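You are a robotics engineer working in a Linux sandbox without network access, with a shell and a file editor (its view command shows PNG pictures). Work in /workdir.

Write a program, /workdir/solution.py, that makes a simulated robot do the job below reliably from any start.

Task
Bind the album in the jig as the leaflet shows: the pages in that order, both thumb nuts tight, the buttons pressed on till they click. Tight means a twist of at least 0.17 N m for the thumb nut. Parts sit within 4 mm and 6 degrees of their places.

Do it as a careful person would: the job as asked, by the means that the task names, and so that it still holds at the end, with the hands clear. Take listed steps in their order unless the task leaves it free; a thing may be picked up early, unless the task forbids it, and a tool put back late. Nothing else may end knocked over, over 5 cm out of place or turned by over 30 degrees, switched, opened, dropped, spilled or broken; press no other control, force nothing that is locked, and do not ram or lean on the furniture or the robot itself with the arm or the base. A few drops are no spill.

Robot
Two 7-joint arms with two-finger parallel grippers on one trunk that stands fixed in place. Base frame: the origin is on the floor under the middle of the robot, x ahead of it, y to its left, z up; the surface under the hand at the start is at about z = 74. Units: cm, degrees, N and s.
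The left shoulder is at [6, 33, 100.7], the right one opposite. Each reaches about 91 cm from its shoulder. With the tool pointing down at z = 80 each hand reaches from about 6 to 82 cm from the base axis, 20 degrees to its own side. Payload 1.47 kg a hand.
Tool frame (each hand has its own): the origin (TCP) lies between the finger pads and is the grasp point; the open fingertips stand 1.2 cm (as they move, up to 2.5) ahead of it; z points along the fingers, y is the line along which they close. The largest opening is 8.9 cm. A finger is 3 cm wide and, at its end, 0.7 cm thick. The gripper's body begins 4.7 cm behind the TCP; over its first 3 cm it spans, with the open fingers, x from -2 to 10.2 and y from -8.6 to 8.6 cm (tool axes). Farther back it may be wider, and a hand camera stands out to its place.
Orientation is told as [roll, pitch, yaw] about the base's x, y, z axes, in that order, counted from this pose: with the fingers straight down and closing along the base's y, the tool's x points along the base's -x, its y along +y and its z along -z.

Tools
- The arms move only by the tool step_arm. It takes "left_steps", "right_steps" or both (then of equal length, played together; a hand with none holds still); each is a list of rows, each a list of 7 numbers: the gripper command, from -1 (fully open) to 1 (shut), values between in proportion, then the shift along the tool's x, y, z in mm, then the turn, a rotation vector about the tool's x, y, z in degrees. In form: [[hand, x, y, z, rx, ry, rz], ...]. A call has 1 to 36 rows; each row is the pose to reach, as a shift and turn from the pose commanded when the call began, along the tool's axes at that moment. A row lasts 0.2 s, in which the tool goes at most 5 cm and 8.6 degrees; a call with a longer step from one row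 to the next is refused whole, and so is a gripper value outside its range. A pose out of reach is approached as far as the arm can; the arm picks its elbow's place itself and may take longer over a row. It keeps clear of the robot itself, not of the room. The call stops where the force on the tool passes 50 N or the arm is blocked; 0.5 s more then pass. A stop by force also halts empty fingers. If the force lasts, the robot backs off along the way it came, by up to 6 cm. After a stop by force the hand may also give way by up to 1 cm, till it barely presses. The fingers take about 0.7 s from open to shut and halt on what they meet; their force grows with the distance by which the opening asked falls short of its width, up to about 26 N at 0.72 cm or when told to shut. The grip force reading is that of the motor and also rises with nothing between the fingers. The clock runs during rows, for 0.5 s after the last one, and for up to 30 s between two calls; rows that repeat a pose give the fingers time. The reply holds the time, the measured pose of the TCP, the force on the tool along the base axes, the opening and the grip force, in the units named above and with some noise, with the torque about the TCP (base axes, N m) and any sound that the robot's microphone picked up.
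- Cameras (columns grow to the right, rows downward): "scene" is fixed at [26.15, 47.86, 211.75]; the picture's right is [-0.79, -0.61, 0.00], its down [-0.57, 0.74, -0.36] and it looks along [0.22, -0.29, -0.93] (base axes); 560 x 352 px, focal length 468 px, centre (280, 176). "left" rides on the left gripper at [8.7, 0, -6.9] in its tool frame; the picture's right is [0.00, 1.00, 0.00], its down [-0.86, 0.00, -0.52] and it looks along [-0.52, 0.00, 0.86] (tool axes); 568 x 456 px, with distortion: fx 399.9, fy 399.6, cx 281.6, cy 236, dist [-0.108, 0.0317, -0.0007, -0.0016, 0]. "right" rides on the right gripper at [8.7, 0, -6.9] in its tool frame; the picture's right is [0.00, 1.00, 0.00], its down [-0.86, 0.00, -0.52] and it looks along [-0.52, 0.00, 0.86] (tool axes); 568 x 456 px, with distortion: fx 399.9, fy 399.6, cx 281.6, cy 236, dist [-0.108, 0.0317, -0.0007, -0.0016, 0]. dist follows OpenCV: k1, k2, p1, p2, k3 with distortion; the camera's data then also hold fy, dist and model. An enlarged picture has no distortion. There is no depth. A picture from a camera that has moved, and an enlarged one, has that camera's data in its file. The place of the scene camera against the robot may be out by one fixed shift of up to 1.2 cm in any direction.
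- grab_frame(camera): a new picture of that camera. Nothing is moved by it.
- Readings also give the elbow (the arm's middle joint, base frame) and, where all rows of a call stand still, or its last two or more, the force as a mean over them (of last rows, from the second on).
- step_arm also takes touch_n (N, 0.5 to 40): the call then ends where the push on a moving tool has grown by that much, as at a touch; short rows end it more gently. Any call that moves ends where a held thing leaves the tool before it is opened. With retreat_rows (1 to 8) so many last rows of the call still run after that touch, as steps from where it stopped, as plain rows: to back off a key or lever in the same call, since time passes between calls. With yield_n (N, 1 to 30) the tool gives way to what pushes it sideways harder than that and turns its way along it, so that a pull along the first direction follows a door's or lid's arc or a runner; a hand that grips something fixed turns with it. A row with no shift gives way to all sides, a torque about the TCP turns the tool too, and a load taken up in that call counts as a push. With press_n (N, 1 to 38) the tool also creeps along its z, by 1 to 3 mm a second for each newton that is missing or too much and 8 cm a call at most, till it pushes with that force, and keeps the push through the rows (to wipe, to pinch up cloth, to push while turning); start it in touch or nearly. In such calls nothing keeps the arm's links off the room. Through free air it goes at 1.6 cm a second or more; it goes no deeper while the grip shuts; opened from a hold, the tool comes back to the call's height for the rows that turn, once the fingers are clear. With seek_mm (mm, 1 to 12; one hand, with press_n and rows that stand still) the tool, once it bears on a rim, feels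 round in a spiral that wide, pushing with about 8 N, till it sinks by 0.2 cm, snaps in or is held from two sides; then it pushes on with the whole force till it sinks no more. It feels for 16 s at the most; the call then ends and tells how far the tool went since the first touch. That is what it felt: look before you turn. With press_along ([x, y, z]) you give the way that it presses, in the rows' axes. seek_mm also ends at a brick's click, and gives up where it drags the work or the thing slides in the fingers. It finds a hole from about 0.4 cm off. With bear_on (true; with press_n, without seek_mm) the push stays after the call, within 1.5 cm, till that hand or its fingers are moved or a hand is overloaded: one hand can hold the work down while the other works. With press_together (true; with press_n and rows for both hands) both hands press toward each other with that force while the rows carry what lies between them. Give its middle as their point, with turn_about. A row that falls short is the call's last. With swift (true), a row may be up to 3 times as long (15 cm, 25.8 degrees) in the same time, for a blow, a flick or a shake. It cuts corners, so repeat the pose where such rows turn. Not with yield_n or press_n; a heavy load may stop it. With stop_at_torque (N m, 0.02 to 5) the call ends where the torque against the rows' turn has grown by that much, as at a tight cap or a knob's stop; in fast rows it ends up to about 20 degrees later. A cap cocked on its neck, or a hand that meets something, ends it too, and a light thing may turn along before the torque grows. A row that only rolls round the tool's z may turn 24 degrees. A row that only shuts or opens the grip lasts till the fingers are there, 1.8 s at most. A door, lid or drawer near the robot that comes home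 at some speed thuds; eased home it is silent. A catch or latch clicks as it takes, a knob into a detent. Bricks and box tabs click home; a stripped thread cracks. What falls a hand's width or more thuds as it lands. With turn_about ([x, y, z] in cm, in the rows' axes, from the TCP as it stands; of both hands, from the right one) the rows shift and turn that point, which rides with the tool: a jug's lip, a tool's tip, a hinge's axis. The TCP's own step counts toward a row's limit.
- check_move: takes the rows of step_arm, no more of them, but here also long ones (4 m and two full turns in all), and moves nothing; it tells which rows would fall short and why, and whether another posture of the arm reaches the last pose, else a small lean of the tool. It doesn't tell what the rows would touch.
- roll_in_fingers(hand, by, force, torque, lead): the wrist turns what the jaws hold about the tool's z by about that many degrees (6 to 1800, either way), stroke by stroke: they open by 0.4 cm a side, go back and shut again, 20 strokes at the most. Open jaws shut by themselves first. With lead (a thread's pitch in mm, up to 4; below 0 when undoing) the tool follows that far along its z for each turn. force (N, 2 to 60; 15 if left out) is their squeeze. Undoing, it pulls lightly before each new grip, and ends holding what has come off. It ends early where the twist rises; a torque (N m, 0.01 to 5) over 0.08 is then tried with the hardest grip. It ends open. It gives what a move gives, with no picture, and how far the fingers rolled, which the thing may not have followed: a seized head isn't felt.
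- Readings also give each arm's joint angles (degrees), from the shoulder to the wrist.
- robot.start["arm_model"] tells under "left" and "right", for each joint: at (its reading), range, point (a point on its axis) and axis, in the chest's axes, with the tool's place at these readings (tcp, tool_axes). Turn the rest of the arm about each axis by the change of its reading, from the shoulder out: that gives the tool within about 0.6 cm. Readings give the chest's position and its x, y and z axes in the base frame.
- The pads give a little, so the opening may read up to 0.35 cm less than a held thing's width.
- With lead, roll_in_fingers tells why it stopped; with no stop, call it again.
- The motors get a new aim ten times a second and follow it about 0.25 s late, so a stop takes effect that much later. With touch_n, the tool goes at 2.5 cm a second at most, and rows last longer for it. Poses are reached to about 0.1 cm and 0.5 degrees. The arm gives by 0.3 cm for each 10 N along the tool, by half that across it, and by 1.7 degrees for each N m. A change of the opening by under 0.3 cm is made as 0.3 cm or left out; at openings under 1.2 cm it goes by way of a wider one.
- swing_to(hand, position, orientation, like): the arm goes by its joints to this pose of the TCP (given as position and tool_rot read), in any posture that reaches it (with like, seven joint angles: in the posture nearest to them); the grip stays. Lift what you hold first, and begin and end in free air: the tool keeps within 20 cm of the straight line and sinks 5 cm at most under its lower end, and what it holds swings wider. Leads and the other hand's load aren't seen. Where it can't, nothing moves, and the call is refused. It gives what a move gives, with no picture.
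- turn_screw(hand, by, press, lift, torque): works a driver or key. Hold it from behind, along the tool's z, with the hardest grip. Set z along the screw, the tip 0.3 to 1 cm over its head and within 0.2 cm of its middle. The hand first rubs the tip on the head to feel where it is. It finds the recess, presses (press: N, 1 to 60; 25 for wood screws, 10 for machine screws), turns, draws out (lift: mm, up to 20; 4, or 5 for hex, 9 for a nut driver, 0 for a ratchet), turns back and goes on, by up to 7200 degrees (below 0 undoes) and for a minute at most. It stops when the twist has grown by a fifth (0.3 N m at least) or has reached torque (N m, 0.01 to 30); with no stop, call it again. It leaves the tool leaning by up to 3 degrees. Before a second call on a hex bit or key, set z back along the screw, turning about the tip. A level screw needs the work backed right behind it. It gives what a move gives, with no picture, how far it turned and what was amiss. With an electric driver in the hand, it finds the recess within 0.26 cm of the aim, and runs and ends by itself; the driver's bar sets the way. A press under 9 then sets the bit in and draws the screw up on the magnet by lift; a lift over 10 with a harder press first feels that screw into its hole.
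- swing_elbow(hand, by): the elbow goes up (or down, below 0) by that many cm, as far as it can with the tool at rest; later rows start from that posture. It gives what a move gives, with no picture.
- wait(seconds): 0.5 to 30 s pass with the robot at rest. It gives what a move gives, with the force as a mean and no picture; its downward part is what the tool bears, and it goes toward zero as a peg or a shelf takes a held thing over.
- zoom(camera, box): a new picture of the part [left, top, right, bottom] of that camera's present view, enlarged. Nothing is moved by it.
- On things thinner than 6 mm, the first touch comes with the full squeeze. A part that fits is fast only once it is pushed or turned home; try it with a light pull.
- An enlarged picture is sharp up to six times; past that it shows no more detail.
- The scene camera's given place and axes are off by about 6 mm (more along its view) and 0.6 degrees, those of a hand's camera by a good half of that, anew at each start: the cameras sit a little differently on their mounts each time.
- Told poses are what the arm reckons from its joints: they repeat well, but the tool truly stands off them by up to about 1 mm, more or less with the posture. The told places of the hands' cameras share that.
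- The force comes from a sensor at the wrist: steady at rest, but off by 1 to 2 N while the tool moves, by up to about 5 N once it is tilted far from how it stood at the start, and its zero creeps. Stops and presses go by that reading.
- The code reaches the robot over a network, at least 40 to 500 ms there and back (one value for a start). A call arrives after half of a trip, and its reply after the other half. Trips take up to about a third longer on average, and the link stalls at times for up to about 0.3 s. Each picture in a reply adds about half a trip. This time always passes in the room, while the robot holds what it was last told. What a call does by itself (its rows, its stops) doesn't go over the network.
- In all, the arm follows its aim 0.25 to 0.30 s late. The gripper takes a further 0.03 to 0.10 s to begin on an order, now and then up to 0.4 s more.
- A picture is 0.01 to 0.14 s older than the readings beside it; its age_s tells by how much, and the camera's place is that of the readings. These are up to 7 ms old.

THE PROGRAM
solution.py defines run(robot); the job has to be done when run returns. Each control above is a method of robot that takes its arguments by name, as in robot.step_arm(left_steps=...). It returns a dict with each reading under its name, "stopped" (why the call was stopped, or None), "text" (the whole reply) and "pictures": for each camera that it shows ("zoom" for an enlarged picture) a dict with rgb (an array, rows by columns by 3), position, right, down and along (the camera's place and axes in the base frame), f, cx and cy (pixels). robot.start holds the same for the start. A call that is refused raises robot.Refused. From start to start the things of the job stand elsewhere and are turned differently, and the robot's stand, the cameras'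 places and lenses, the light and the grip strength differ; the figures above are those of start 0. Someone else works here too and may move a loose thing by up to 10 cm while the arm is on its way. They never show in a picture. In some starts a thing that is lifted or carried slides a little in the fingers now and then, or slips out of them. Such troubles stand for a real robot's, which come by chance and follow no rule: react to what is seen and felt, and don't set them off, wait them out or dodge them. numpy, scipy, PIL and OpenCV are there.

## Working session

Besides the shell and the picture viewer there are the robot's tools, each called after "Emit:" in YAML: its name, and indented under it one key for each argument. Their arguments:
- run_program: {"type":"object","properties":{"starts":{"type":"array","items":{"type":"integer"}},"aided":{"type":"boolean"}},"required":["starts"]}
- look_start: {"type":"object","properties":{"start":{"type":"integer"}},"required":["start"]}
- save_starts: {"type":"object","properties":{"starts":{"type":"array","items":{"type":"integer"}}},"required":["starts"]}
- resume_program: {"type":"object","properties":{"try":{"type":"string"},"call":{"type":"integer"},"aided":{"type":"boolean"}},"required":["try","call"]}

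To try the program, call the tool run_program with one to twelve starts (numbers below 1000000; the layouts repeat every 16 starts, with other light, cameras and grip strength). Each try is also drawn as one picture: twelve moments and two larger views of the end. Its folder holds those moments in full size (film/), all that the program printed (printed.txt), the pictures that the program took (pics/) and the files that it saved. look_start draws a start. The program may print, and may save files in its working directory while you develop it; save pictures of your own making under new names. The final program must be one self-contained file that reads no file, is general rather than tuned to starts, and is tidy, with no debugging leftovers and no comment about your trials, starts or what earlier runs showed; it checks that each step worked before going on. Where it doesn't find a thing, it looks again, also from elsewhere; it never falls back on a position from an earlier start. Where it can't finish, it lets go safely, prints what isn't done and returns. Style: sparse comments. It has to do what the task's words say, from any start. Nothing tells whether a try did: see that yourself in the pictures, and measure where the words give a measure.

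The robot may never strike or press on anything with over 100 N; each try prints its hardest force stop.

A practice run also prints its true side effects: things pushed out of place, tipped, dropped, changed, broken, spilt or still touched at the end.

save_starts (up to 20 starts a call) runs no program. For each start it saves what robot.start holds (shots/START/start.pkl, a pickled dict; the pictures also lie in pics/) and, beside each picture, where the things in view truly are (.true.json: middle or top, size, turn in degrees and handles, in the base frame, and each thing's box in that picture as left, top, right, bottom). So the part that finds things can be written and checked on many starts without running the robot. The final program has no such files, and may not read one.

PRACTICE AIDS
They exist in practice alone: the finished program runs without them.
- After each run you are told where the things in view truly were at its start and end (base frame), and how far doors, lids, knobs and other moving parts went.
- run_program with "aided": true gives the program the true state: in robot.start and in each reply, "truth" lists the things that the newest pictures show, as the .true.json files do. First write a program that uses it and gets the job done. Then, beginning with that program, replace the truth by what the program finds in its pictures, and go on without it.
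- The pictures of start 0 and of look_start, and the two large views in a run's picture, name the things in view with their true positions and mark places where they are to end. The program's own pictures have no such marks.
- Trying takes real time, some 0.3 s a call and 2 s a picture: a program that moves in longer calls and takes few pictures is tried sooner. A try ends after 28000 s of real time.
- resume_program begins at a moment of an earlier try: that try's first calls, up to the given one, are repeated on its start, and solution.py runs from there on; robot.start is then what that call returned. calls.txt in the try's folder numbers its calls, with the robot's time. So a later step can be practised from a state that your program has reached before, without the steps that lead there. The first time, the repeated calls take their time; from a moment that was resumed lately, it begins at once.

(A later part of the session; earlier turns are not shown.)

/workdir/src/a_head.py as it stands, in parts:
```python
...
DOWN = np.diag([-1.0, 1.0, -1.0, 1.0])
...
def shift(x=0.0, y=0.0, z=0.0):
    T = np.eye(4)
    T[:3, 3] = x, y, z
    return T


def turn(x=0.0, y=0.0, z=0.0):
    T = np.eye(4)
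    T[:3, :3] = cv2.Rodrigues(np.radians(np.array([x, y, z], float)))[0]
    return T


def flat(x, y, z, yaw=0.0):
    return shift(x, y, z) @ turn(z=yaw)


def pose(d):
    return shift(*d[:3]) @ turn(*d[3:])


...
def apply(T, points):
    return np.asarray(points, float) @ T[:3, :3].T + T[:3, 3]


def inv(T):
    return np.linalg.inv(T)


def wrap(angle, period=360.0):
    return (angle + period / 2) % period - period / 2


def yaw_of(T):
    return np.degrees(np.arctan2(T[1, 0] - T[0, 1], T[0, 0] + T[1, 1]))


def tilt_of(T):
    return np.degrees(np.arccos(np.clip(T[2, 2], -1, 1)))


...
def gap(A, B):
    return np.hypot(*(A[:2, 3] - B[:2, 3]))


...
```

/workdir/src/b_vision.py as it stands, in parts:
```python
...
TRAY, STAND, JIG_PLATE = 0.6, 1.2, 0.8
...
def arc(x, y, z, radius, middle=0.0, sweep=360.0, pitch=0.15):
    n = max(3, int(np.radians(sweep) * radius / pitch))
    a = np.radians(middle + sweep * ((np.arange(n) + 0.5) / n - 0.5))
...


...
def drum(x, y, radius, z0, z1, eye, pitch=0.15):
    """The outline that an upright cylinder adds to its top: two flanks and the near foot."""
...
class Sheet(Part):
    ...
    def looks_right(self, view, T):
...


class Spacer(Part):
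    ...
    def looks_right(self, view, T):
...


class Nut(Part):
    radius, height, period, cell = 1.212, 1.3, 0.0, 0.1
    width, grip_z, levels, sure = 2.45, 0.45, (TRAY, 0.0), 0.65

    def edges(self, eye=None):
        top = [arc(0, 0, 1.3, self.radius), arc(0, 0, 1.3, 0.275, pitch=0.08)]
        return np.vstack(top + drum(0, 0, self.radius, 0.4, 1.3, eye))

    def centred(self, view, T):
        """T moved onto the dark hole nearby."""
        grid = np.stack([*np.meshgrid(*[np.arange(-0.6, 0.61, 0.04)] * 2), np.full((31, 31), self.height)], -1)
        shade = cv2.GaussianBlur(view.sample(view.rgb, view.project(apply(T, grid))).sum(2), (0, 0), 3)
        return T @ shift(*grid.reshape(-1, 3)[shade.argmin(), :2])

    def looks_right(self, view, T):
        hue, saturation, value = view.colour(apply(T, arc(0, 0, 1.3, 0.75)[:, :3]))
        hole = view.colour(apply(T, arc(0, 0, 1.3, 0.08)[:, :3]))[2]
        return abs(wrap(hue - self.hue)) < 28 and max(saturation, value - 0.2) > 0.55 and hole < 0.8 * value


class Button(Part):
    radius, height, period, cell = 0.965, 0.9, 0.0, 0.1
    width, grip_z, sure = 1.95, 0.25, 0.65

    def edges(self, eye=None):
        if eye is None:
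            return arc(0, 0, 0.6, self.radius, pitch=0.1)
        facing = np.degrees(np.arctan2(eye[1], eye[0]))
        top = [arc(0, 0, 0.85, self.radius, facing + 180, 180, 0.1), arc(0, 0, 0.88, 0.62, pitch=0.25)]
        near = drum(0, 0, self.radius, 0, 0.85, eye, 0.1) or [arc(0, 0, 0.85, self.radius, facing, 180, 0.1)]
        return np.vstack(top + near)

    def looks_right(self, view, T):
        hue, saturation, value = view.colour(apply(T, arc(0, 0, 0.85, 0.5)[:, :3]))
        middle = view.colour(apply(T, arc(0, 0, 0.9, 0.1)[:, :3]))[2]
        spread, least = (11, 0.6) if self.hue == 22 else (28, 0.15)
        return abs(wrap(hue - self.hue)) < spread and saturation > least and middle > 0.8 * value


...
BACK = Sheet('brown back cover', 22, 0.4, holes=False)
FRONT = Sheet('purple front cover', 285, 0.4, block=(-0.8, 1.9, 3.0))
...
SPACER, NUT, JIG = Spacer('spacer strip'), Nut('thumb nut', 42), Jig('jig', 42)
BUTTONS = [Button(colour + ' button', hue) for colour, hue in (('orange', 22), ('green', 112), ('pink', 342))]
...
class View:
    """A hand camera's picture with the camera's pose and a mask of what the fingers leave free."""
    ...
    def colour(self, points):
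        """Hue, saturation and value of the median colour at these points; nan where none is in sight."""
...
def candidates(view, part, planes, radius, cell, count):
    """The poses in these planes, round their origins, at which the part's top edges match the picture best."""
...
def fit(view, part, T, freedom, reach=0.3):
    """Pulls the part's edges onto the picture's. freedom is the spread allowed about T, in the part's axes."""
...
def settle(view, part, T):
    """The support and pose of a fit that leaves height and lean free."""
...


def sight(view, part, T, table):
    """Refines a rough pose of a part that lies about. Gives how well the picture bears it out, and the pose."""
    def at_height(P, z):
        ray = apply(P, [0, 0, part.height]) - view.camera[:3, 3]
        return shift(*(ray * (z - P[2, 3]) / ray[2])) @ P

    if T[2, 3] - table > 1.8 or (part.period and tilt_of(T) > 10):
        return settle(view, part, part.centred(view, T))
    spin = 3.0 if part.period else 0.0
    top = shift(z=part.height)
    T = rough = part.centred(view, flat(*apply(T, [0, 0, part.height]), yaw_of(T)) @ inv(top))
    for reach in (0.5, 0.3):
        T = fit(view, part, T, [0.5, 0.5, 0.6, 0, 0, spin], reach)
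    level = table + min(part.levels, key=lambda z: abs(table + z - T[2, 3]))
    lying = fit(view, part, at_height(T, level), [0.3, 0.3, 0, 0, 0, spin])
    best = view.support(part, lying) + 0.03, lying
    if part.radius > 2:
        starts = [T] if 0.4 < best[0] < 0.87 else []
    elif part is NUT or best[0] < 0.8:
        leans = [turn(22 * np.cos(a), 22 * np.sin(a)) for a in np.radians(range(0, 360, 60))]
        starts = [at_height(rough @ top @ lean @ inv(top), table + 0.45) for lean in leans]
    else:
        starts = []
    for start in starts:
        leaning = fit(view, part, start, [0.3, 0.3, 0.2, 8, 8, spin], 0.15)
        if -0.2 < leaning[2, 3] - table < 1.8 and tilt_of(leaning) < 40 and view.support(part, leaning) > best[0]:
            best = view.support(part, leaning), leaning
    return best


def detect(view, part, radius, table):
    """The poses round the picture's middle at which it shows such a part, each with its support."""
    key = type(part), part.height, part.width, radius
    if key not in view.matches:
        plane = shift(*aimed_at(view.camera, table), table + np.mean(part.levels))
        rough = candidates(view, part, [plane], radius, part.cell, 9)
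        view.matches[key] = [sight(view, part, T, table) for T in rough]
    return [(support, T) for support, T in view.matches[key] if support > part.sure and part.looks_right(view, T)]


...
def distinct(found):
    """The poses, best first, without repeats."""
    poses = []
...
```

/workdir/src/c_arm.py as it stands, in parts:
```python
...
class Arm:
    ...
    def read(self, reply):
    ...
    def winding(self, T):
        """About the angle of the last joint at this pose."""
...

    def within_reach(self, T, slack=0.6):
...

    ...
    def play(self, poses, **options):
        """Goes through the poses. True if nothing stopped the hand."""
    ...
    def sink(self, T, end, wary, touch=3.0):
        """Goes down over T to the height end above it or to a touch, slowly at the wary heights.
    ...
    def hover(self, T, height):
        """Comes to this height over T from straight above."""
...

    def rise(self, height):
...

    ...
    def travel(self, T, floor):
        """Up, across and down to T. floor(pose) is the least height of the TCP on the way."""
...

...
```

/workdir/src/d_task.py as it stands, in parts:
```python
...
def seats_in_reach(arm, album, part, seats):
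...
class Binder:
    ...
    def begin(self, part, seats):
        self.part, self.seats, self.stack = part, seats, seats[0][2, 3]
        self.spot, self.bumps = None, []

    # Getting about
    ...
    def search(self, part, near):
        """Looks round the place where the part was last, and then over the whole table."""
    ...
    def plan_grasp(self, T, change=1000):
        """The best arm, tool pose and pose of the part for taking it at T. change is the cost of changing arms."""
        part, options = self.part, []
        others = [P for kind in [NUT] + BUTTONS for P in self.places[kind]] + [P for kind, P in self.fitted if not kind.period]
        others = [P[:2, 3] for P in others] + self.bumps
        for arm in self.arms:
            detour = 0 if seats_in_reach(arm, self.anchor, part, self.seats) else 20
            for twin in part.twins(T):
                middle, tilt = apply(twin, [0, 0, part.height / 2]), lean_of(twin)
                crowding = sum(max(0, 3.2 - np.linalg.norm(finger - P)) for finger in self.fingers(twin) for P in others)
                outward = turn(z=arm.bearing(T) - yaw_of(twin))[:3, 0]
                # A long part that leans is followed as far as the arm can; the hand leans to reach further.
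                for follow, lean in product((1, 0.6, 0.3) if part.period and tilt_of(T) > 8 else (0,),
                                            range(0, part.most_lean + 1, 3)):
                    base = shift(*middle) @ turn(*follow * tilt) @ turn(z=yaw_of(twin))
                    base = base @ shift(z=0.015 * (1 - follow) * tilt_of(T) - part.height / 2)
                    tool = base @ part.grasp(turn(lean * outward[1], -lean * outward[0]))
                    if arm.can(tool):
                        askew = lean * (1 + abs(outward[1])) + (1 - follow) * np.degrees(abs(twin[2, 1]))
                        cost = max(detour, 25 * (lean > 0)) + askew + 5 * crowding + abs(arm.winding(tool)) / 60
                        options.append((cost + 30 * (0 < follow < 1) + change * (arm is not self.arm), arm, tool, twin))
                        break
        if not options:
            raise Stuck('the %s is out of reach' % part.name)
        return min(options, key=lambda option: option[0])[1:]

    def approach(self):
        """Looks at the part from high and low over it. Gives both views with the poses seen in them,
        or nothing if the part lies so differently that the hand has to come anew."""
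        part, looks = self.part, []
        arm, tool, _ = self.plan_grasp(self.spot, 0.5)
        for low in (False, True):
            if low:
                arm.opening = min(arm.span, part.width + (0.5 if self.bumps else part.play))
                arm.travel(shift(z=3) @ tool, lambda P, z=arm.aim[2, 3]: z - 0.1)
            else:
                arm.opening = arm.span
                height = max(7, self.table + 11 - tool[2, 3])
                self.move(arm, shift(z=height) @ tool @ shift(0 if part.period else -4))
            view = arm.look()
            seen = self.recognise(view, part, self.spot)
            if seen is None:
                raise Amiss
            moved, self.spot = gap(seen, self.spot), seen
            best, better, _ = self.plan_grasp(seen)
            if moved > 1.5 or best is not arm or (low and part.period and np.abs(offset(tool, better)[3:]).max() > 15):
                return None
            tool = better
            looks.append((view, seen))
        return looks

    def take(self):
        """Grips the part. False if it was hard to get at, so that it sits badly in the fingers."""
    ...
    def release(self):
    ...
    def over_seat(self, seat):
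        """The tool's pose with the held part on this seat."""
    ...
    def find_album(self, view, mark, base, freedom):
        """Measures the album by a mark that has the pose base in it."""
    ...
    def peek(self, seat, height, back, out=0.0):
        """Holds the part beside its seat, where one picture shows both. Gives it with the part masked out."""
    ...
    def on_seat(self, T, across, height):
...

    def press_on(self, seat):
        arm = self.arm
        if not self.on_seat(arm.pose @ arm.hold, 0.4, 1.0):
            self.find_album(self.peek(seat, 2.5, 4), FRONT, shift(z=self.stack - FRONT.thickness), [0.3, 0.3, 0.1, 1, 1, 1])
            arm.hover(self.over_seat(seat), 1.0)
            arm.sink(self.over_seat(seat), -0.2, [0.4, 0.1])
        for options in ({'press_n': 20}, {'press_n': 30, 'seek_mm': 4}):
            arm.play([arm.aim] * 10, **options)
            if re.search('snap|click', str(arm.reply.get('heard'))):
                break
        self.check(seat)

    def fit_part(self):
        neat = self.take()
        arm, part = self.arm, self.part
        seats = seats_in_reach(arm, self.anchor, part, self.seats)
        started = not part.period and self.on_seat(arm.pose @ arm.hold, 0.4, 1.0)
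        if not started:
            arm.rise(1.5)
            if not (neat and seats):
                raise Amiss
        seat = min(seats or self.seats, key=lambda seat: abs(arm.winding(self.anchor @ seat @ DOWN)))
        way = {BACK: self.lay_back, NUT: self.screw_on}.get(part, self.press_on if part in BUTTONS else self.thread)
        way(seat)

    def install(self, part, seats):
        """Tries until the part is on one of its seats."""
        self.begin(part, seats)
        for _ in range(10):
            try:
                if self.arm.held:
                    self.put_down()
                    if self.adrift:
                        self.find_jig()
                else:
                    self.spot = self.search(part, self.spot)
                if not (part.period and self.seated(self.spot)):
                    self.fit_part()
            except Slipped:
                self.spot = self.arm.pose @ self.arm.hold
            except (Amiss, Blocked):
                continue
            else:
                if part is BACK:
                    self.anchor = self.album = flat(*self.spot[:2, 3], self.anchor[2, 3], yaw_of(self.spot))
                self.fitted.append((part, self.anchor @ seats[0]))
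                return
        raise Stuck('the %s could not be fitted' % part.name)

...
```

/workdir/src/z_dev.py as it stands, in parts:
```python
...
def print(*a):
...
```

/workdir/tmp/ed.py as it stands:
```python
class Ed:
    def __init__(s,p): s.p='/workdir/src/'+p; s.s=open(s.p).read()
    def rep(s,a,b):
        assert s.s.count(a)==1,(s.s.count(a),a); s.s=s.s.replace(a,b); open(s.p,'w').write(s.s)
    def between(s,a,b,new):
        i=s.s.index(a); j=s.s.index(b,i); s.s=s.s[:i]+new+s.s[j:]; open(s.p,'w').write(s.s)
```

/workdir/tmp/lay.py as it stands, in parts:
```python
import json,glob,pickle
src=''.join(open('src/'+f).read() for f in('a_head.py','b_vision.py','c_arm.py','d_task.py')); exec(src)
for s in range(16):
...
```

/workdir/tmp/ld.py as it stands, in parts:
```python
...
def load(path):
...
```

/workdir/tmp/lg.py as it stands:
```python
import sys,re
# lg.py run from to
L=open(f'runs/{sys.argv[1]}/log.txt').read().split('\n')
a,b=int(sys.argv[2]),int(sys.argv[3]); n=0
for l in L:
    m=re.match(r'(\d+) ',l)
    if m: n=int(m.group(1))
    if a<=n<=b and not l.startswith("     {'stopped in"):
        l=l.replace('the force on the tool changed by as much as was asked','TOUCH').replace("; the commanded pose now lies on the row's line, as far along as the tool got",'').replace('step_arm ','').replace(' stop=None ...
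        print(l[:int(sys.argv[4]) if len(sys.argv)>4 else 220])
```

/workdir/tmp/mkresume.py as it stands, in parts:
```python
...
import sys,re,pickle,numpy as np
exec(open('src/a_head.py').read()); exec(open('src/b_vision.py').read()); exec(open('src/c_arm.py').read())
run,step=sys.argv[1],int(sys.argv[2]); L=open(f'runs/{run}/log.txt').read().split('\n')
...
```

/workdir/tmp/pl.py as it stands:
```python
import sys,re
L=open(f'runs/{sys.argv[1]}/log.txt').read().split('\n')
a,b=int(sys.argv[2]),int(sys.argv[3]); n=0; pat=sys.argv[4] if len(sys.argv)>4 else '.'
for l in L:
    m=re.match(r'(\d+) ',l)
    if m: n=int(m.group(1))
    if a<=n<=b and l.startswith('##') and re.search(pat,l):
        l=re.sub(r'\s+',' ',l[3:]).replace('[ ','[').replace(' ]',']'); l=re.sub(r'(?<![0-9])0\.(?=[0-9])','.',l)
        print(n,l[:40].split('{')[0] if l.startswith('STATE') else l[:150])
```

View /workdir/tmp/a.png

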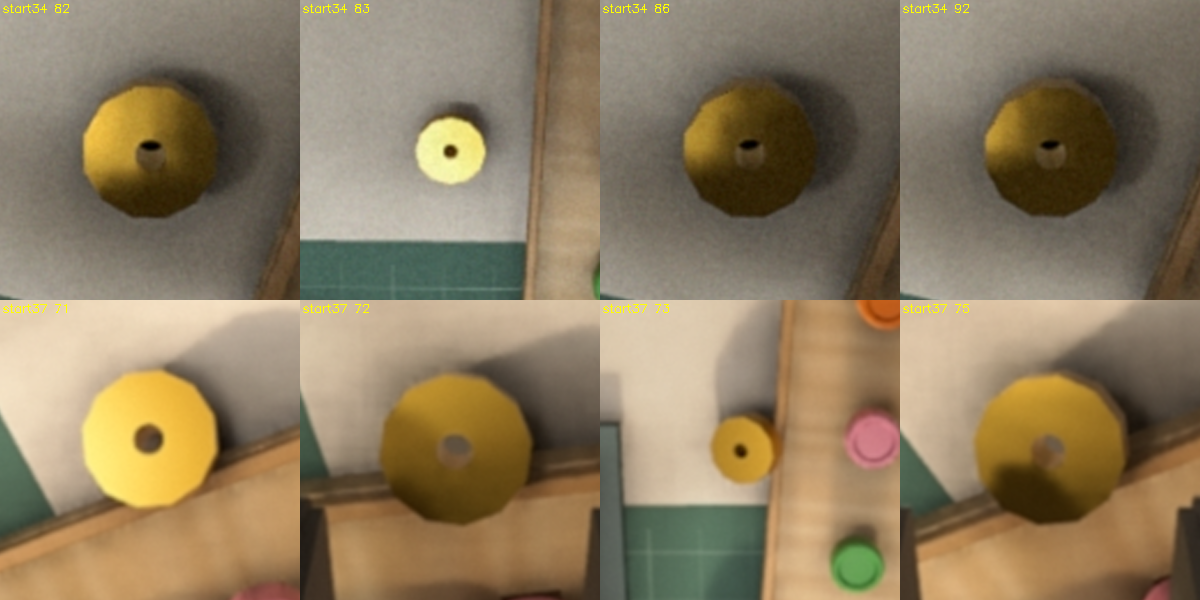

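```bash
cd /workdir && cat > tmp/mknut.py <<'E'
# collects views that show nuts or buttons, with their true places
import pickle,glob,re,numpy as np,os
exec(open('tmp/ld.py').read())
out=[]
for run in sorted(glob.glob('runs/01[6789]_*')):
    if not os.path.exists(run+'/data.pkl'): continue
    try: d=pickle.load(open(run+'/data.pkl','rb'))
    except Exception as e: continue
    L=open(run+'/log.txt').read(); m=re.findall(r'## < feel_table (\S+)',L)
    if not m: continue
    table=float(m[-1]); n=0
    for m in re.finditer(r'## < recognise \(v(\d+),(thumb|orange|green|pink),(None|<.*?>)',L):
        v=d['views'][int(m.group(1))]
        out.append(dict(run=run[5:],i=int(m.group(1)),kind=m.group(2),got=m.group(3),table=table,v={k:v[k] for k in('pic','tool','mount','width','truth')})); n+=1
    print(run,n,end='; ')
pickle.dump(out,open('tmp/nuts.pkl','wb')); print(len(out)); print(out[0]['v']['truth'][:2] if out[0]['v']['truth'] else None)
E
python3 tmp/mknut.py
```

```text
runs/017_start19 0; runs/017_start20 0; runs/017_start22 0; runs/017_start24 0; runs/018_start19 14; runs/018_start20 17; runs/018_start22 16; runs/018_start27 14; runs/018_start31 37; runs/019_start32 0; runs/019_start33 8; runs/019_start34 10; runs/019_start37 20; runs/019_start39 8; runs/019_start40 6; runs/019_start41 8; runs/019_start42 0; runs/019_start46 10; 168
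[{'name': 'binding jig', 'centre': [65.1, 8.3, 74.7], 'size': [18.4, 13.8, 1.5], 'yaw': 84.0, 'tilt': 0, 'foot_top_z': [74.0, 75.5]}, {'name': 'brown back cover', 'centre': [65.1, 8.2, 78.0], 'size': [14.0, 9.4, 6.4], 'yaw': 84.0, 'tilt': 0, 'foot_top_z': [74.8, 81.2]}]
```

```bash
cd /workdir && cat > tmp/t21.py <<'E'
exec(open('tmp/ld.py').read())
D=pickle.load(open('tmp/nuts.pkl','rb')); rng=np.random.default_rng(0); bad=0; n=0; E=[]; Q=[]
kinds=sys.argv[1].split(',')
for d in D:
    if d['kind'] not in kinds: continue
    part={p.name.split()[0]:p for p in BUTTONS+[NUT]}[d['kind']]
    v=d['v']; view=View(v['pic'],v['tool'],v['mount'],v['width'])
    c=[t for t in v['truth'] if t['name'].startswith(d['kind'])]
    if not c: continue
    t=min(c,key=lambda t:np.hypot(*(np.array(t['centre'][:2])-v['tool'][:2,3])))
    C=np.array(t['centre'])
    if np.hypot(*(C[:2]-v['tool'][:2,3]))>6: continue
    row=[]
    for k in range(3):
        T=flat(*(C[:2]+rng.uniform(-.3,.3,2)),C[2]-part.height/2+rng.uniform(-.2,.2))
        q,S=sight(view,part,T,d['table']); ok=q>part.sure-0.1*(tilt_of(S)>10) and part.looks_right(view,S)
        e=apply(S,[0,0,part.height*.55])-C; n+=1; bad+=not ok
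        if ok: E.append(e); Q.append(q)
        row.append((ok,round(q,2),np.round(e,2).tolist(),round(tilt_of(S))))
    if not all(r[0] and np.hypot(*r[2][:2])<.3 for r in row): print(d['run'],d['i'],t['tilt'],str(row).replace('np.','').replace('True_','T').replace('False_','F').replace(' ',''))
print(n,bad,np.abs(E).mean(0).round(3),np.percentile(Q,[0,5,25,50]).round(2))
E
time python3 tmp/t21.py thumb
```

```text
019_start34 82 0 [(F,0.13,[-0.99,-0.52,0.4],19),(F,0.89,[-0.06,0.0,0.09],0),(F,0.11,[-0.43,-0.51,0.75],18)]
019_start34 84 0 [(F,0.5,[-0.08,0.0,0.68],0),(F,0.26,[-0.33,-0.3,0.55],29),(F,0.12,[-0.66,-0.32,0.55],15)]
019_start34 86 0 [(F,0.17,[-0.92,-0.44,0.08],0),(F,0.88,[-0.06,0.02,0.09],0),(F,0.5,[-0.16,-0.02,0.22],38)]
019_start34 88 0 [(F,0.89,[-0.04,0.0,0.09],0),(F,0.51,[-0.17,-0.05,0.04],37),(F,0.89,[-0.04,0.0,0.09],0)]
019_start34 90 0 [(F,0.89,[-0.06,0.01,0.09],0),(F,0.12,[-0.57,0.22,0.74],24),(F,0.4,[0.44,-0.63,0.09],0)]
019_start34 92 0 [(F,0.89,[-0.05,0.01,0.09],0),(F,0.13,[-0.44,0.12,0.45],29),(F,0.12,[-1.04,0.06,0.08],0)]
019_start34 94 0 [(F,0.15,[-0.46,-0.43,0.71],17),(F,0.13,[-0.49,-0.46,0.7],16),(F,0.15,[-0.57,-0.35,0.65],17)]
019_start34 96 0 [(F,0.89,[-0.05,0.0,0.09],0),(F,0.18,[-0.37,-0.37,0.56],28),(F,0.89,[-0.05,0.0,0.09],0)]
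019_start34 98 0 [(F,0.14,[-0.54,0.05,0.19],18),(F,0.89,[-0.06,0.0,0.09],0),(F,0.89,[-0.06,0.0,0.09],0)]
019_start34 100 0 [(F,0.14,[-0.89,0.51,0.08],0),(F,0.89,[-0.03,0.01,0.09],0),(F,0.89,[-0.03,0.01,0.09],0)]
019_start37 72 25 [(F,0.18,[-0.45,-0.47,0.29],34),(F,0.6,[-0.04,-0.11,-0.16],0),(F,0.13,[-0.49,-0.89,0.39],37)]
019_start37 75 25 [(F,0.15,[-0.21,-0.81,0.56],32),(F,0.6,[-0.16,-0.07,-0.16],0),(F,0.18,[-0.32,0.3,0.84],32)]
019_start37 78 25 [(F,0.13,[-0.29,-0.79,0.34],39),(F,0.14,[-0.21,-0.18,0.6],29),(F,0.15,[-0.46,-0.16,0.45],21)]
019_start37 81 25 [(F,0.15,[-0.01,-0.88,0.28],38),(F,0.13,[-0.54,-0.42,0.44],0),(F,0.17,[-0.79,-0.26,-0.16],32)]
019_start37 84 25 [(F,0.14,[-0.37,-0.25,0.14],30),(F,0.25,[-0.36,-0.38,-0.3],25),(F,0.16,[-0.51,-0.53,0.17],31)]
019_start37 87 25 [(F,0.14,[-0.64,-0.55,0.1],25),(F,0.21,[-0.14,0.11,0.53],33),(F,0.18,[-0.53,-0.1,0.56],27)]
019_start37 90 25 [(F,0.61,[-0.18,-0.08,-0.16],0),(F,0.14,[-0.58,-0.54,0.21],28),(F,0.22,[-0.36,-0.31,-0.13],25)]
019_start37 93 25 [(F,0.15,[-0.52,-0.65,0.13],21),(F,0.61,[-0.09,-0.11,-0.16],0),(F,0.61,[-0.09,-0.11,-0.16],0)]
019_start37 96 25 [(F,0.14,[-0.49,-0.41,0.34],21),(F,0.25,[-0.34,-0.31,-0.22],26),(F,0.13,[-0.24,-1.03,0.27],32)]
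019_start37 99 25 [(F,0.13,[-0.42,-0.11,0.64],24),(F,0.62,[-0.08,-0.08,-0.16],0),(F,0.19,[-0.59,-0.24,0.36],38)]
019_start46 64 0 [(T,0.91,[-0.32,-0.06,-0.22],17),(T,0.91,[-0.32,-0.05,-0.23],18),(T,0.91,[-0.31,-0.05,-0.22],17)]
285 60 [0.052 0.086 0.155] [0.84 0.87 0.91 0.95]
real	0m52.477s
user	0m52.379s
sys	0m0.276s
```

```bash
cd /workdir && python3 - <<'E'
exec(open('/workdir/tmp/ed.py').read()); d=Ed('b_vision.py')
d.between("class Nut(Part):","class Button(Part):",'''class Bore(Part):
    """The hole in the top of a nut."""
    radius, period = 0.275, 0.0

    def edges(self, eye=None):
        return arc(0, 0, Nut.height, self.radius, pitch=0.04)


class Nut(Part):
    radius, height, period, cell = 1.212, 1.3, 0.0, 0.1
    width, grip_z, levels, sure = 2.45, 0.45, (TRAY, 0.0), 0.65

    def edges(self, eye=None):
        top = [arc(0, 0, 1.3, self.radius), arc(0, 0, 1.3, Bore.radius, pitch=0.08)]
        return np.vstack(top + drum(0, 0, self.radius, 0.4, 1.3, eye))

    def centred(self, view, T):
        return (candidates(view, Bore('bore'), [T], 0.75, 0.05, 1) or [T])[0]

    def looks_right(self, view, T):
        hue, saturation, value = view.colour(apply(T, arc(0, 0, 1.3, 0.6)[:, :3]))
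        hole = view.colour(apply(T, arc(0, 0, 1.3, 0.1, pitch=0.08)[:, :3]))
        bored = hole[2] < 0.8 * value or hole[1] < 0.85 * saturation
        return abs(wrap(hue - self.hue)) < 28 and max(saturation, value - 0.2) > 0.55 and bored


''')
E
time python3 tmp/t21.py thumb
```

```text
019_start46 64 0 [(T,0.9,[-0.09,0.06,0.07],0),(T,0.91,[-0.32,-0.06,-0.23],18),(T,0.9,[-0.09,0.06,0.07],0)]
285 0 [0.051 0.077 0.14 ] [0.84 0.88 0.9  0.94]
real	0m55.363s
user	0m55.200s
sys	0m0.348s
```

```bash
cd /workdir && cat > tmp/t22.py <<'E'
exec(open('tmp/ld.py').read())
import os,re
for run in sys.argv[1:]:
    run=run.rstrip('/')
    if not os.path.exists(run+'/data.pkl'): continue
    d=pickle.load(open(run+'/data.pkl','rb'))
    if len(d['views'])<3: continue
    V=[View(v['pic'],v['tool'],v['mount'],v['width']) for v in d['views'][:3]]
    out=[]
    for part in [NUT]+BUTTONS:
        m=[x for v in V for x in detect(v,part,24,74.0)]
        out.append('%s:%s'%(part.name.split()[0],[round(max(q for q,T in m if gap(T,P)<1.7),2) for P in distinct(m)]))
    print(run[5:],*out)
E
time python3 tmp/t22.py runs/018_* runs/019_* ; python3 tmp/an.py 019_start32 019_start42 | cut -c1-150 | awk 'NR<44'
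```

```text
018_start19 thumb:[0.95, 0.85] orange:[0.89] green:[0.9] pink:[0.86]
018_start20 thumb:[0.92, 0.92] orange:[0.93] green:[0.89] pink:[0.81]
018_start22 thumb:[0.93, 0.87] orange:[0.91] green:[0.89] pink:[0.83]
018_start27 thumb:[0.95, 0.93] orange:[0.91] green:[0.93] pink:[0.84]
018_start31 thumb:[0.95, 0.86] orange:[0.95] green:[0.91] pink:[0.89]
019_start32 thumb:[0.96, 0.91] orange:[0.95] green:[0.95] pink:[0.89]
019_start33 thumb:[0.97, 0.96] orange:[0.9] green:[0.94] pink:[0.91]
019_start34 thumb:[0.97, 0.95] orange:[0.95] green:[0.96] pink:[0.85]
019_start37 thumb:[0.93, 0.81] orange:[0.94] green:[0.9] pink:[0.94]
019_start39 thumb:[0.95, 0.93] orange:[0.93] green:[0.9] pink:[0.85]
019_start40 thumb:[0.94, 0.9] orange:[0.95] green:[0.93] pink:[0.83]
019_start41 thumb:[0.96, 0.94] orange:[0.96] green:[0.92] pink:[0.86]
019_start42 thumb:[0.93, 0.76] orange:[0.9] green:[0.91] pink:[0.92]
019_start46 thumb:[0.93, 0.79] orange:[0.86] green:[0.91] pink:[0.85]
== 019_start32
  78 1,spacer fit v19 posts q=.68 d=[.12,.24,-.01,.0,-.0,.82]
  80 1,spacer sink 5.81 to 5.10 [.01,.02]
  100 2,yellow stop stopped in row 14 (left hand): the held thing left the tool;
  100 2,yellow !! Slipped  in play:613 (fit_part) 
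  107 2,yellow recognise (v26,yellow,None,(.21,<66.01 9.13 74.52 y28.3 t.0>))
  107 2,yellow !! Amiss  in approach:941 (take) 
  113 2,yellow recognise (v29,yellow,None,(.20,<66.07 9.17 74.52 y28.2 t.0>))
  113 2,yellow !! Amiss  in approach:941 (take) 
  123 2,yellow !! Amiss  in take:981 (take) 
  129 2,yellow recognise (v35,yellow,None,(.18,<66.42 8.55 74.52 y28.0 t.0>))
  129 2,yellow !! Amiss  in approach:941 (take) 
  135 2,yellow recognise (v38,yellow,None,(.15,<66.39 8.82 74.52 y29.0 t.0>))
  135 2,yellow !! Amiss  in approach:941 (take) 
  141 2,yellow recognise (v41,yellow,None,(.18,<66.42 8.52 74.52 y28.0 t.0>))
  141 2,yellow !! Amiss  in approach:941 (take) 
  148 2,yellow recognise (v44,yellow,None,(.18,<66.24 8.88 74.52 y29.2 t.0>))
  148 2,yellow !! Amiss  in approach:941 (take) 
  154 2,yellow recognise (v47,yellow,None,(.23,<66.42 8.46 74.52 y29.0 t.0>))
  154 2,yellow !! Amiss  in approach:941 (take) 
  160 2,yellow recognise (v50,yellow,None,(.21,<66.42 8.52 74.52 y28.2 t.0>))
  160 2,yellow !! Amiss  in approach:941 (take) 
  160 2,yellow !! Stuck the yellow page could not be fitted in install:1150 (install) 
  lowest {'sheet': 0.86, 'jig': 0.9, 'spacer': 0.82, 'posts': 0.68}
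== 019_start42
  88 2,yellow stop stopped in row 19 (right hand): the held thing left the tool
  88 2,yellow !! Slipped  in play:613 (fit_part) 
  92 2,yellow recognise (v21,yellow,None,(.22,<50.46 -8.00 74.61 y155.3 t.0>))
  92 2,yellow !! Amiss  in approach:941 (take) 
  96 2,yellow recognise (v23,yellow,None,(.24,<50.51 -8.02 74.61 y155.3 t.0>))
  96 2,yellow !! Amiss  in approach:941 (take) 
  102 2,yellow recognise (v26,yellow,None,(.16,<50.24 -8.35 74.61 y158.1 t.0>))
  102 2,yellow !! Amiss  in approach:941 (take) 
  106 2,yellow recognise (v28,yellow,None,(.24,<50.48 -7.99 74.61 y155.4 t.0>))
  106 2,yellow !! Amiss  in approach:941 (take) 
  110 2,yellow recognise (v30,yellow,None,(.20,<50.47 -8.00 74.61 y155.7 t.0>))
  110 2,yellow !! Amiss  in approach:941 (take) 
  116 2,yellow recognise (v33,yellow,None,(.18,<50.22 -8.28 74.61 y157.6 t.0>))
  116 2,yellow !! Amiss  in approach:941 (take) 
  122 2,yellow recognise (v36,yellow,None,(.12,<50.31 -8.08 74.61 y158.2 t.0>))
  122 2,yellow !! Amiss  in approach:941 (take) 
  126 2,yellow recognise (v38,yellow,None,(.26,<50.54 -7.90 74.61 y156.5 t.0>))
  126 2,yellow !! Amiss  in approach:941 (take) 
real	2m7.113s
user	2m4.582s
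sys	0m3.077s
```

```bash
cd /workdir && for r in runs/01[5-9]_*; do [ -f $r/log.txt ] && python3 - $r <<'E'
import sys,re
L=open(sys.argv[1]+'/log.txt').read().split('\n'); step=''; prev=''; n=0; took=''
for l in L:
    if l.startswith('## > install'): step=l[13:]
    if l.startswith('## < take'): n+=1; took=l[10:]
    if re.match(r'\d+ t=',l):
        if 'left the tool' in l:
            f=lambda s: re.sub(r' (M|J)=\[.*?\]','',s).replace('step_arm ','').replace(', ',',')[:118]
            print(sys.argv[1][5:],step,'lift',n,took.replace(', ',',')[:60]); print('    ',f(prev)); print('    ',f(l))
        prev=l
print(sys.argv[1][5:],'lifts',n) if 0 else 0
E
done
```

```text
015_start2  lift 0 
     176 t=376 r {} n=2 [75.53,-35.24,78.38] [-0.1,0.1,-91.9] w=6.61 F=[-0.3,-0.2,-0.4] stop=None
     177 t=380 r {} n=13 [57.29,-2.67,84.96] [-0.2,-0.1,-87.2] w=5.69 F=[-0.4,-0.4,0.1] stop=stopped in row 13 (right hand)
017_start20 (2,yellow) lift 9 (l,True,6.61,[-0.02,0.0,0.03,-0.0,0.2,-0.32])
     217 t=395 l {} n=2 [37.65,8.48,77.81] [0.1,-0.2,-179.7] w=6.61 F=[0.2,0.1,-0.2] stop=None
     218 t=398 l {} n=14 [55.02,6.89,84.59] [-0.1,-0.1,-106.7] w=5.66 F=[0.4,-0.2,0.0] stop=stopped in row 11 (left hand): 
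017_start20 (2,yellow) lift 12 (l,True,6.61,[0.01,0.0,0.01,-0.1,0.2,-0.02])
     278 t=501 l {'touch_n': 3.0} n=8 [59.01,8.15,82.73] [0.2,-0.1,-89.8] w=6.61 F=[0.5,0.0,0.0] stop=None
     280 t=505 l {} n=14 [37.54,8.53,78.95] [0.1,0.3,179.8] w=5.66 F=[0.2,0.0,0.0] stop=stopped in row 14 (left hand): the 
018_start19 (13,orange) lift 16 (r,True,1.91,[0.06,0.0,-0.04,-0.1,-0.2,-0.1])
     323 t=900 r {} n=2 [72.02,-8.39,79.56] [0.1,0.2,-164.9] w=1.91 F=[0.5,-0.1,0.1] stop=None
     324 t=903 r {} n=12 [46.2,7.17,79.72] [-0.1,0.3,-178.7] w=1.05 F=[0.4,0.1,0.3] stop=stopped in row 11 (right hand): th
019_start32 (2,yellow) lift 3 (l,True,6.60,[-0.02,0.0,0.06,0.1,-0.0,0.43])
     99 t=252 l {} n=22 [61.28,0.34,84.59] [-0.3,0.2,105.9] w=6.60 F=[0.5,0.2,0.1] stop=None
     100 t=256 l {} n=16 [64.67,10.95,84.55] [-0.1,-0.1,11.4] w=5.68 F=[-0.1,0.5,-0.5] stop=stopped in row 14 (left hand): 
019_start34 (2,yellow) lift 3 (r,True,6.61,[-0.01,0.0,0.03,0.0,0.1,0.19])
     104 t=225 r {} n=2 [54.5,-34.52,78.49] [0.0,-0.1,-91.9] w=6.61 F=[-0.6,-0.6,0.3] stop=None
     105 t=228 r {} n=12 [57.39,-2.62,85.23] [0.0,0.0,-87.1] w=5.66 F=[0.2,-0.5,0.9] stop=stopped in row 12 (right hand): t
019_start37 (2,yellow) lift 3 (r,True,6.60,[0.01,0.0,-0.02,0.1,-0.2,-0.36])
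     87 t=232 r {} n=2 [48.17,-28.51,78.52] [-0.1,0.2,-93.0] w=6.60 F=[0.3,-0.2,-0.3] stop=None
     88 t=235 r {} n=22 [53.28,-12.62,84.18] [0.1,0.1,-176.3] w=5.67 F=[0.7,-0.6,-0.3] stop=stopped in row 12 (right hand):
019_start37 (4,teal) lift 6 (l,True,6.60,[0.05,0.0,-0.0,0.0,-0.0,-0.03])
     138 t=351 l {} n=2 [57.4,36.53,78.48] [0.0,0.0,-91.4] w=6.60 F=[-0.1,0.1,-0.3] stop=None
     139 t=353 l {} n=22 [57.74,30.37,79.8] [0.1,0.2,-126.4] w=5.67 F=[0.1,0.2,-0.1] stop=stopped in row 6 (left hand): the
019_start42 (2,yellow) lift 3 (r,True,6.60,[-0.01,0.0,-0.02,-0.1,-0.2,0.03])
     87 t=197 r {} n=2 [50.45,-28.17,78.53] [0.1,0.2,-90.0] w=6.60 F=[-0.4,0.3,-0.7] stop=None
     88 t=202 r {} n=21 [52.34,-3.16,84.65] [0.3,0.1,134.3] w=5.53 F=[-0.2,0.4,-0.2] stop=stopped in row 19 (right hand): t
019_start46 (4,teal) lift 5 (l,True,6.59,[0.02,0.0,-0.05,-0.2,0.0,0.08])
     132 t=260 l {} n=2 [54.35,36.99,78.47] [0.1,0.0,-87.2] w=6.59 F=[-0.1,0.0,0.2] stop=None
     133 t=264 l {} n=21 [56.73,25.35,80.9] [0.1,0.1,169.6] w=5.70 F=[-0.2,0.1,0.4] stop=stopped in row 15 (left hand): the
```

```bash
cd /workdir && python3 tmp/pl.py 019_start32 99 130 | cut -c1-140; python3 tmp/lg.py 019_start32 118 124 200 | grep -v '^##'; python3 tmp/ov.py 019_start32 3 0.9 25r 26r 31 32 33r 35r; python3 - <<'E'
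import pickle
for r,i in (('019_start32',26),('019_start32',33),('019_start42',21)):
    d=pickle.load(open(f'/workdir/runs/{r}/data.pkl','rb')); print([t for t in d['views'][i]['truth'] if 'yellow' in t['name']])
E
```

```text
100 !! Slipped in play:613 (fit_part) hold=<.42 .00 2.36 y-.4 t.1>
103 < search (yellow,<64.26 10.86 82.19 y11.8 t.1>,<65.54 8.63 75.78 y32.5 t6.8>)
105 < recognise (v25,yellow,<65.51 8.64 75.72 y32.4 t6.8>,.93)
107 < recognise (v26,yellow,None,(.21,<66.01 9.13 74.52 y28.3 t.0>))
107 !! Amiss in approach:941 (take) hold=<.42 .00 2.36 y-.4 t.1>
109 < search (yellow,<65.51 8.64 75.72 y32.4 t6.8>,<65.52 8.59 75.73 y32.5 t6.9>)
111 < recognise (v28,yellow,<65.48 8.65 75.68 y32.4 t6.8>,.93)
113 < recognise (v29,yellow,None,(.20,<66.07 9.17 74.52 y28.2 t.0>))
113 !! Amiss in approach:941 (take) hold=<.42 .00 2.36 y-.4 t.1>
115 < search (yellow,<65.48 8.65 75.68 y32.4 t6.8>,<65.49 8.61 75.73 y32.4 t7.0>)
117 < recognise (v31,yellow,<65.51 8.64 75.73 y32.5 t6.8>,.93)
119 < recognise (v32,yellow,<65.45 8.62 75.66 y32.4 t6.9>,.94)
120 < sink (.06,to,.00,[.05, .04, .12, .19, -.05],[.0, .2, -.1])
123 !! Amiss in take:981 (take) hold=<.42 .00 2.36 y-.4 t.1>
125 < search (yellow,<65.45 8.62 75.66 y32.4 t6.9>,<65.77 8.16 75.69 y31.9 t7.0>)
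127 < recognise (v34,yellow,<65.79 8.18 75.64 y32.0 t6.9>,.93)
129 < recognise (v35,yellow,None,(.18,<66.42 8.55 74.52 y28.0 t.0>))
129 !! Amiss in approach:941 (take) hold=<.42 .00 2.36 y-.4 t.1>
118 t=370 l {} n=4 [65.83,8.8,81.28] [0.3,0.1,32.3] w=8.40 F=[-0.1,0.2,-0.3] M=[-0.03,-0.03,0.0] J=[-1,50,34,78,-29,62,-110]
119 grab_frame {'camera': 'left'} view=32
120 t=373 l {'touch_n': 3.0} n=9 [65.85,8.82,78.23] [0.2,0.1,32.4] w=8.40 F=[0.0,0.2,-0.1] M=[-0.04,0.0,0.0] J=[-1,52,33,79,-30,58,-110]
121 t=375 l {} n=1 [65.92,8.8,78.47] [-0.5,-0.1,32.4] w=5.68 F=[0.7,0.0,2.3] M=[-0.04,-0.04,-0.01] J=[-1,52,33,79,-30,58,-110]
122 t=376 l {} n=1 [65.8,8.75,78.25] [0.1,-0.1,32.4] w=8.40 F=[0.1,0.2,-0.1] M=[-0.02,0.02,-0.01] J=[-1,52,33,79,-30,58,-109]
123 t=378 l {} n=2 [65.8,8.8,82.26] [0.0,-0.1,32.3] w=8.40 F=[0.2,0.1,-0.2] M=[-0.01,0.03,-0.01] J=[-1,48,34,78,-28,62,-110]
124 t=384 l {} n=23 [69.09,8.66,97.79] [-0.2,13.9,179.9] w=8.88 F=[-0.1,0.1,-0.3] M=[-0.01,-0.01,0.0] J=[16,32,10,76,-13,60,28]
[{'name': 'yellow album page', 'centre': [65.6, 8.6, 76.3], 'size': [14.0, 9.4, 0.9], 'yaw': 32.0, 'tilt': 7, 'foot_top_z': [75.0, 77.6]}]
[{'name': 'yellow album page', 'centre': [65.8, 8.1, 76.2], 'size': [14.0, 9.4, 0.9], 'yaw': 32.0, 'tilt': 7, 'foot_top_z': [74.9, 77.5]}]
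[{'name': 'yellow album page', 'centre': [51.1, -8.5, 76.2], 'size': [14.0, 9.4, 0.9], 'yaw': 158.0, 'tilt': 6, 'foot_top_z': [75.0, 77.4]}]
```

View /workdir/tmp/a.png

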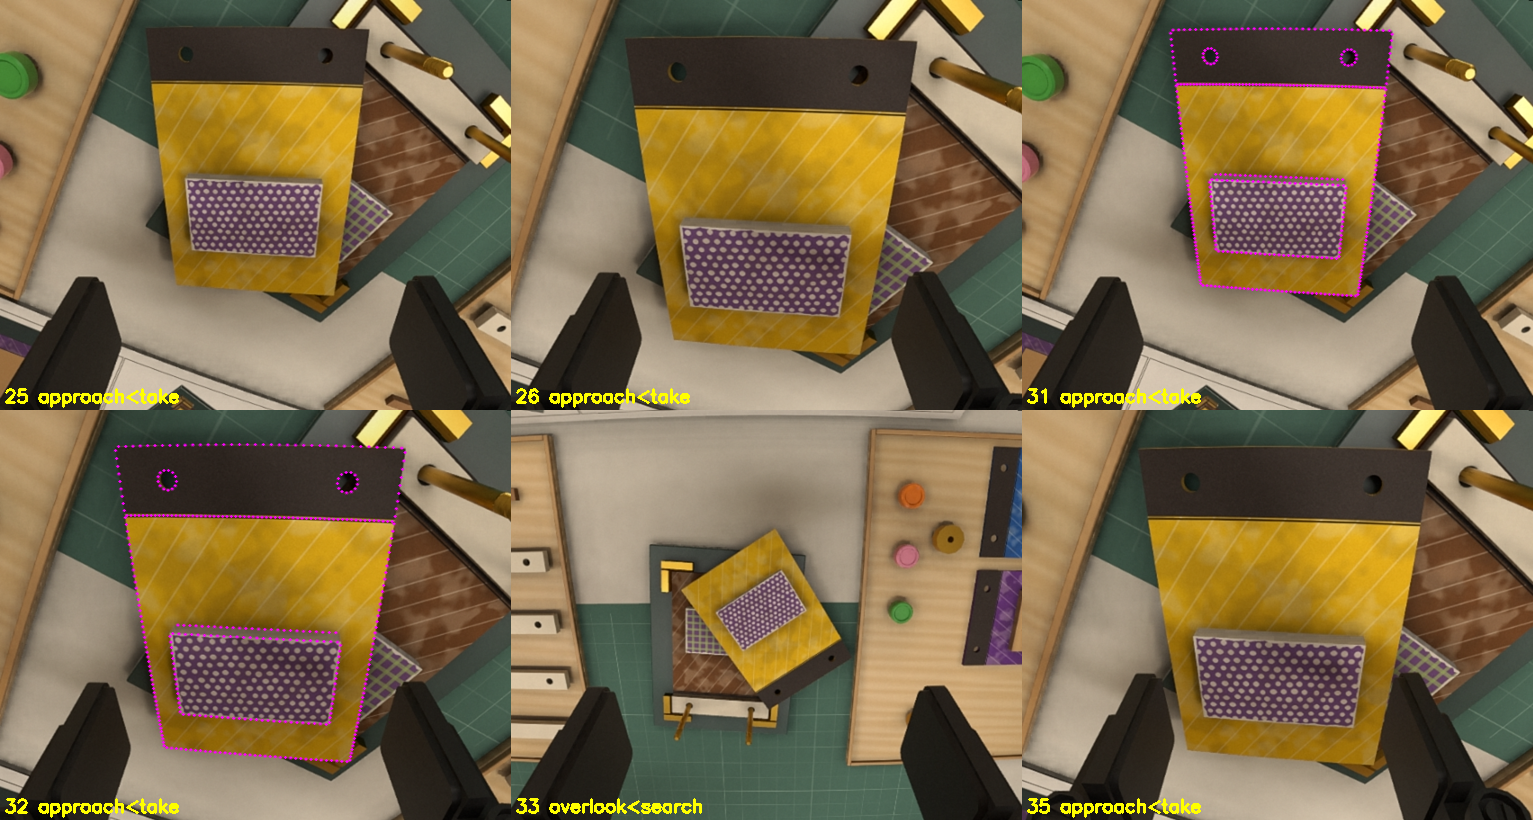

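```bash
cd /workdir && python3 - <<'E'
exec(open('/workdir/tmp/ed.py').read()); d=Ed('b_vision.py')
d.between("def sight(view","def detect(view",'''def sight(view, part, T, table):
    """Refines a rough pose of a part that lies about. Gives how well the picture bears it out, and the pose."""
    def at_height(P, z):
        ray = apply(P, [0, 0, part.height]) - view.camera[:3, 3]
        return shift(*(ray * (z - P[2, 3]) / ray[2])) @ P

    propped = T[2, 3] - table > 1.4 or (part.period and tilt_of(T) > 2)
    options = [settle(view, part, part.centred(view, T))] if propped else []
    spin = 3.0 if part.period else 0.0
    top = shift(z=part.height)
    T = rough = part.centred(view, flat(*apply(T, [0, 0, part.height]), yaw_of(T)) @ inv(top))
    for reach in (0.5, 0.3):
        T = fit(view, part, T, [0.5, 0.5, 0.6, 0, 0, spin], reach)
    level = table + min(part.levels, key=lambda z: abs(table + z - T[2, 3]))
    lying = fit(view, part, at_height(T, level), [0.3, 0.3, 0, 0, 0, spin])
    support = view.support(part, lying)
    options.append((support + 0.03, lying))
    if part.period:
        if support < 0.84 and max(support, view.support(part, T)) > 0.3:
            options.append(settle(view, part, T))
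    elif part is NUT or support < 0.77:
        for a in np.radians(range(0, 360, 60)):
            start = at_height(rough @ top @ turn(22 * np.cos(a), 22 * np.sin(a)) @ inv(top), table + 0.45)
            leaning = fit(view, part, start, [0.3, 0.3, 0.2, 8, 8, 0], 0.15)
            if -0.2 < leaning[2, 3] - table < 1.8 and tilt_of(leaning) < 40:
                options.append((view.support(part, leaning), leaning))
    return max(options, key=lambda option: option[0])


''')
d=Ed('d_task.py')
d.rep("part.period and tilt_of(T) > 8 else (0,)","part.period and tilt_of(T) > 2 else (0,)")
d.rep("self.spot, self.bumps = None, []\n","self.spot, self.bumps, self.tries = None, [], 0\n")
d.rep("        for _ in range(10):\n            try:","        for self.tries in range(10):\n            try:")
d.rep("        arm, tool, _ = self.plan_grasp(self.spot, 0.5)\n","        arm, tool, _ = self.plan_grasp(self.spot, 0.5)\n        higher = 1.5 * (self.tries % 3)\n")
d.rep("arm.travel(shift(z=3) @ tool, lambda P, z=arm.aim[2, 3]: z - 0.1)","arm.travel(arm.within_reach(shift(z=3 + higher) @ tool, 0.3), lambda P, z=arm.aim[2, 3]: z - 0.1)")
d.rep("height = max(7, self.table + 11 - tool[2, 3])","height = max(7, self.table + 11 - tool[2, 3]) + higher")
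d.between("    def press_on(self","    def install(",'''    def press_on(self, seat):
        arm = self.arm
        self.find_album(self.peek(seat, 2.5, 4), FRONT, shift(z=self.stack - FRONT.thickness), [0.3, 0.3, 0.1, 1, 1, 1])
        arm.hover(self.over_seat(seat), 1.0)
        arm.sink(self.over_seat(seat), -0.2, [0.4, 0.1])
        for options in ({'press_n': 20}, {'press_n': 30, 'seek_mm': 4}):
            arm.play([arm.aim] * 10, **options)
            if re.search('snap|click', str(arm.reply.get('heard'))):
                self.release()
                return
        raise Amiss

    def fit_part(self):
        neat = self.take()
        arm, part = self.arm, self.part
        seats = seats_in_reach(arm, self.anchor, part, self.seats)
        if not (part is NUT and self.on_seat(arm.pose @ arm.hold, 0.4, 1.0)):
            arm.rise(1.5)
            if not (neat and seats):
                raise Amiss
        seat = min(seats or self.seats, key=lambda seat: abs(arm.winding(self.anchor @ seat @ DOWN)))
        way = {BACK: self.lay_back, NUT: self.screw_on}.get(part, self.press_on if part in BUTTONS else self.thread)
        way(seat)

''')
E
grep -h -B3 -A3 "heard" runs/018_start22/log.txt | cut -c1-260 | head -40; grep -h "heard" runs/01[89]*/log.txt | grep -v TEXT | sed 's/.*heard/heard/' | cut -c1-60 | sort | uniq -c
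```

```text
     {'stopped in row 7 (left hand)': "the force on the tool changed by as much as was asked; the commanded pose now lies on the row's line, as far along as the tool got"}
## < sink (0.16,to,-0.20,[0.04, -0.06, 0.04, 0.09, -0.14],[-0.1, -0.2, 1.1])
360 t=946 step_arm l {'press_n': 20} n=10 [68.38, 5.11, 82.72] [-0.1, -0.3, 76.7] w=1.92 F=[-9.8, 4.9, 19.6] M=[0.14, 0.4, -0.05] J=[20, 53, 8, 62, -7, 66, -76] stop=None
     {'heard': 'snap'}
     TEXT time_s: 946.1 | heard: snap
361 t=948 step_arm l {} n=1 [68.36, 5.13, 82.74] [0.1, -0.3, 76.7] w=2.93 F=[0.0, -0.1, 0.1] M=[0.0, 0.0, -0.04] J=[19, 52, 8, 62, -7, 66, -76] stop=None
362 t=949 step_arm l {} n=3 [68.35, 5.17, 87.75] [0.1, -0.2, 76.7] w=2.93 F=[0.1, -0.4, -0.4] M=[0.06, 0.01, -0.04] J=[20, 50, 9, 58, -7, 72, -76] stop=None
363 grab_frame {'camera': 'left'} view=81
--
     {'stopped in row 8 (left hand)': "the force on the tool changed by as much as was asked; the commanded pose now lies on the row's line, as far along as the tool got"}
## < sink (0.08,to,-0.20,[0.02, 0.09, -0.12, 0.14, 0.23],[-0.1, -0.2, 0.8])
377 t=972 step_arm l {'press_n': 20} n=10 [69.05, 8.12, 82.76] [-0.8, -0.3, 77.0] w=1.99 F=[-8.4, 3.5, 19.0] M=[0.13, 0.29, -0.05] J=[15, 50, 11, 66, -10, 64, -76] stop=None
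     {'heard': 'snap'}
     TEXT time_s: 972.5 | heard: snap
378 t=974 step_arm l {} n=1 [69.1, 8.05, 82.67] [-0.7, -0.3, 77.0] w=2.95 F=[0.1, -0.4, 0.2] M=[0.06, 0.01, -0.04] J=[15, 51, 11, 66, -10, 64, -76] stop=None
379 t=975 step_arm l {} n=3 [68.99, 8.13, 87.77] [-0.8, -0.3, 77.0] w=2.95 F=[-0.2, 0.0, 0.0] M=[0.0, -0.03, -0.04] J=[15, 48, 12, 63, -10, 70, -77] stop=None
380 grab_frame {'camera': 'left'} view=85
--
     {'stopped in row 7 (left hand)': "the force on the tool changed by as much as was asked; the commanded pose now lies on the row's line, as far along as the tool got"}
## < sink (0.12,to,-0.20,[0.04, -0.01, 0.07, -0.28, -0.11],[-0.4, -0.1, 1.0])
411 t=1032 step_arm l {'press_n': 20} n=10 [69.72, 11.0, 82.77] [-0.7, -1.1, 76.2] w=1.92 F=[-11.2, 4.1, 19.7] M=[0.12, 0.35, -0.05] J=[15, 49, 8, 68, -8, 63, -81] stop=None
     {'heard': 'snap'}
     TEXT time_s: 1032.3 | heard: snap
412 t=1034 step_arm l {} n=1 [69.8, 10.96, 82.71] [-0.6, -1.0, 76.1] w=2.93 F=[-0.1, 0.0, -0.2] M=[-0.01, -0.02, -0.04] J=[15, 50, 8, 67, -8, 63, -81] stop=None
413 t=1035 step_arm l {} n=3 [69.77, 11.06, 87.87] [-0.6, -1.0, 76.1] w=2.93 F=[-0.4, 0.0, 0.2] M=[-0.01, -0.07, -0.04] J=[14, 47, 8, 64, -7, 69, -81] stop=None
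414 grab_frame {'camera': 'left'} view=91
     20 heard': 'snap'}
```

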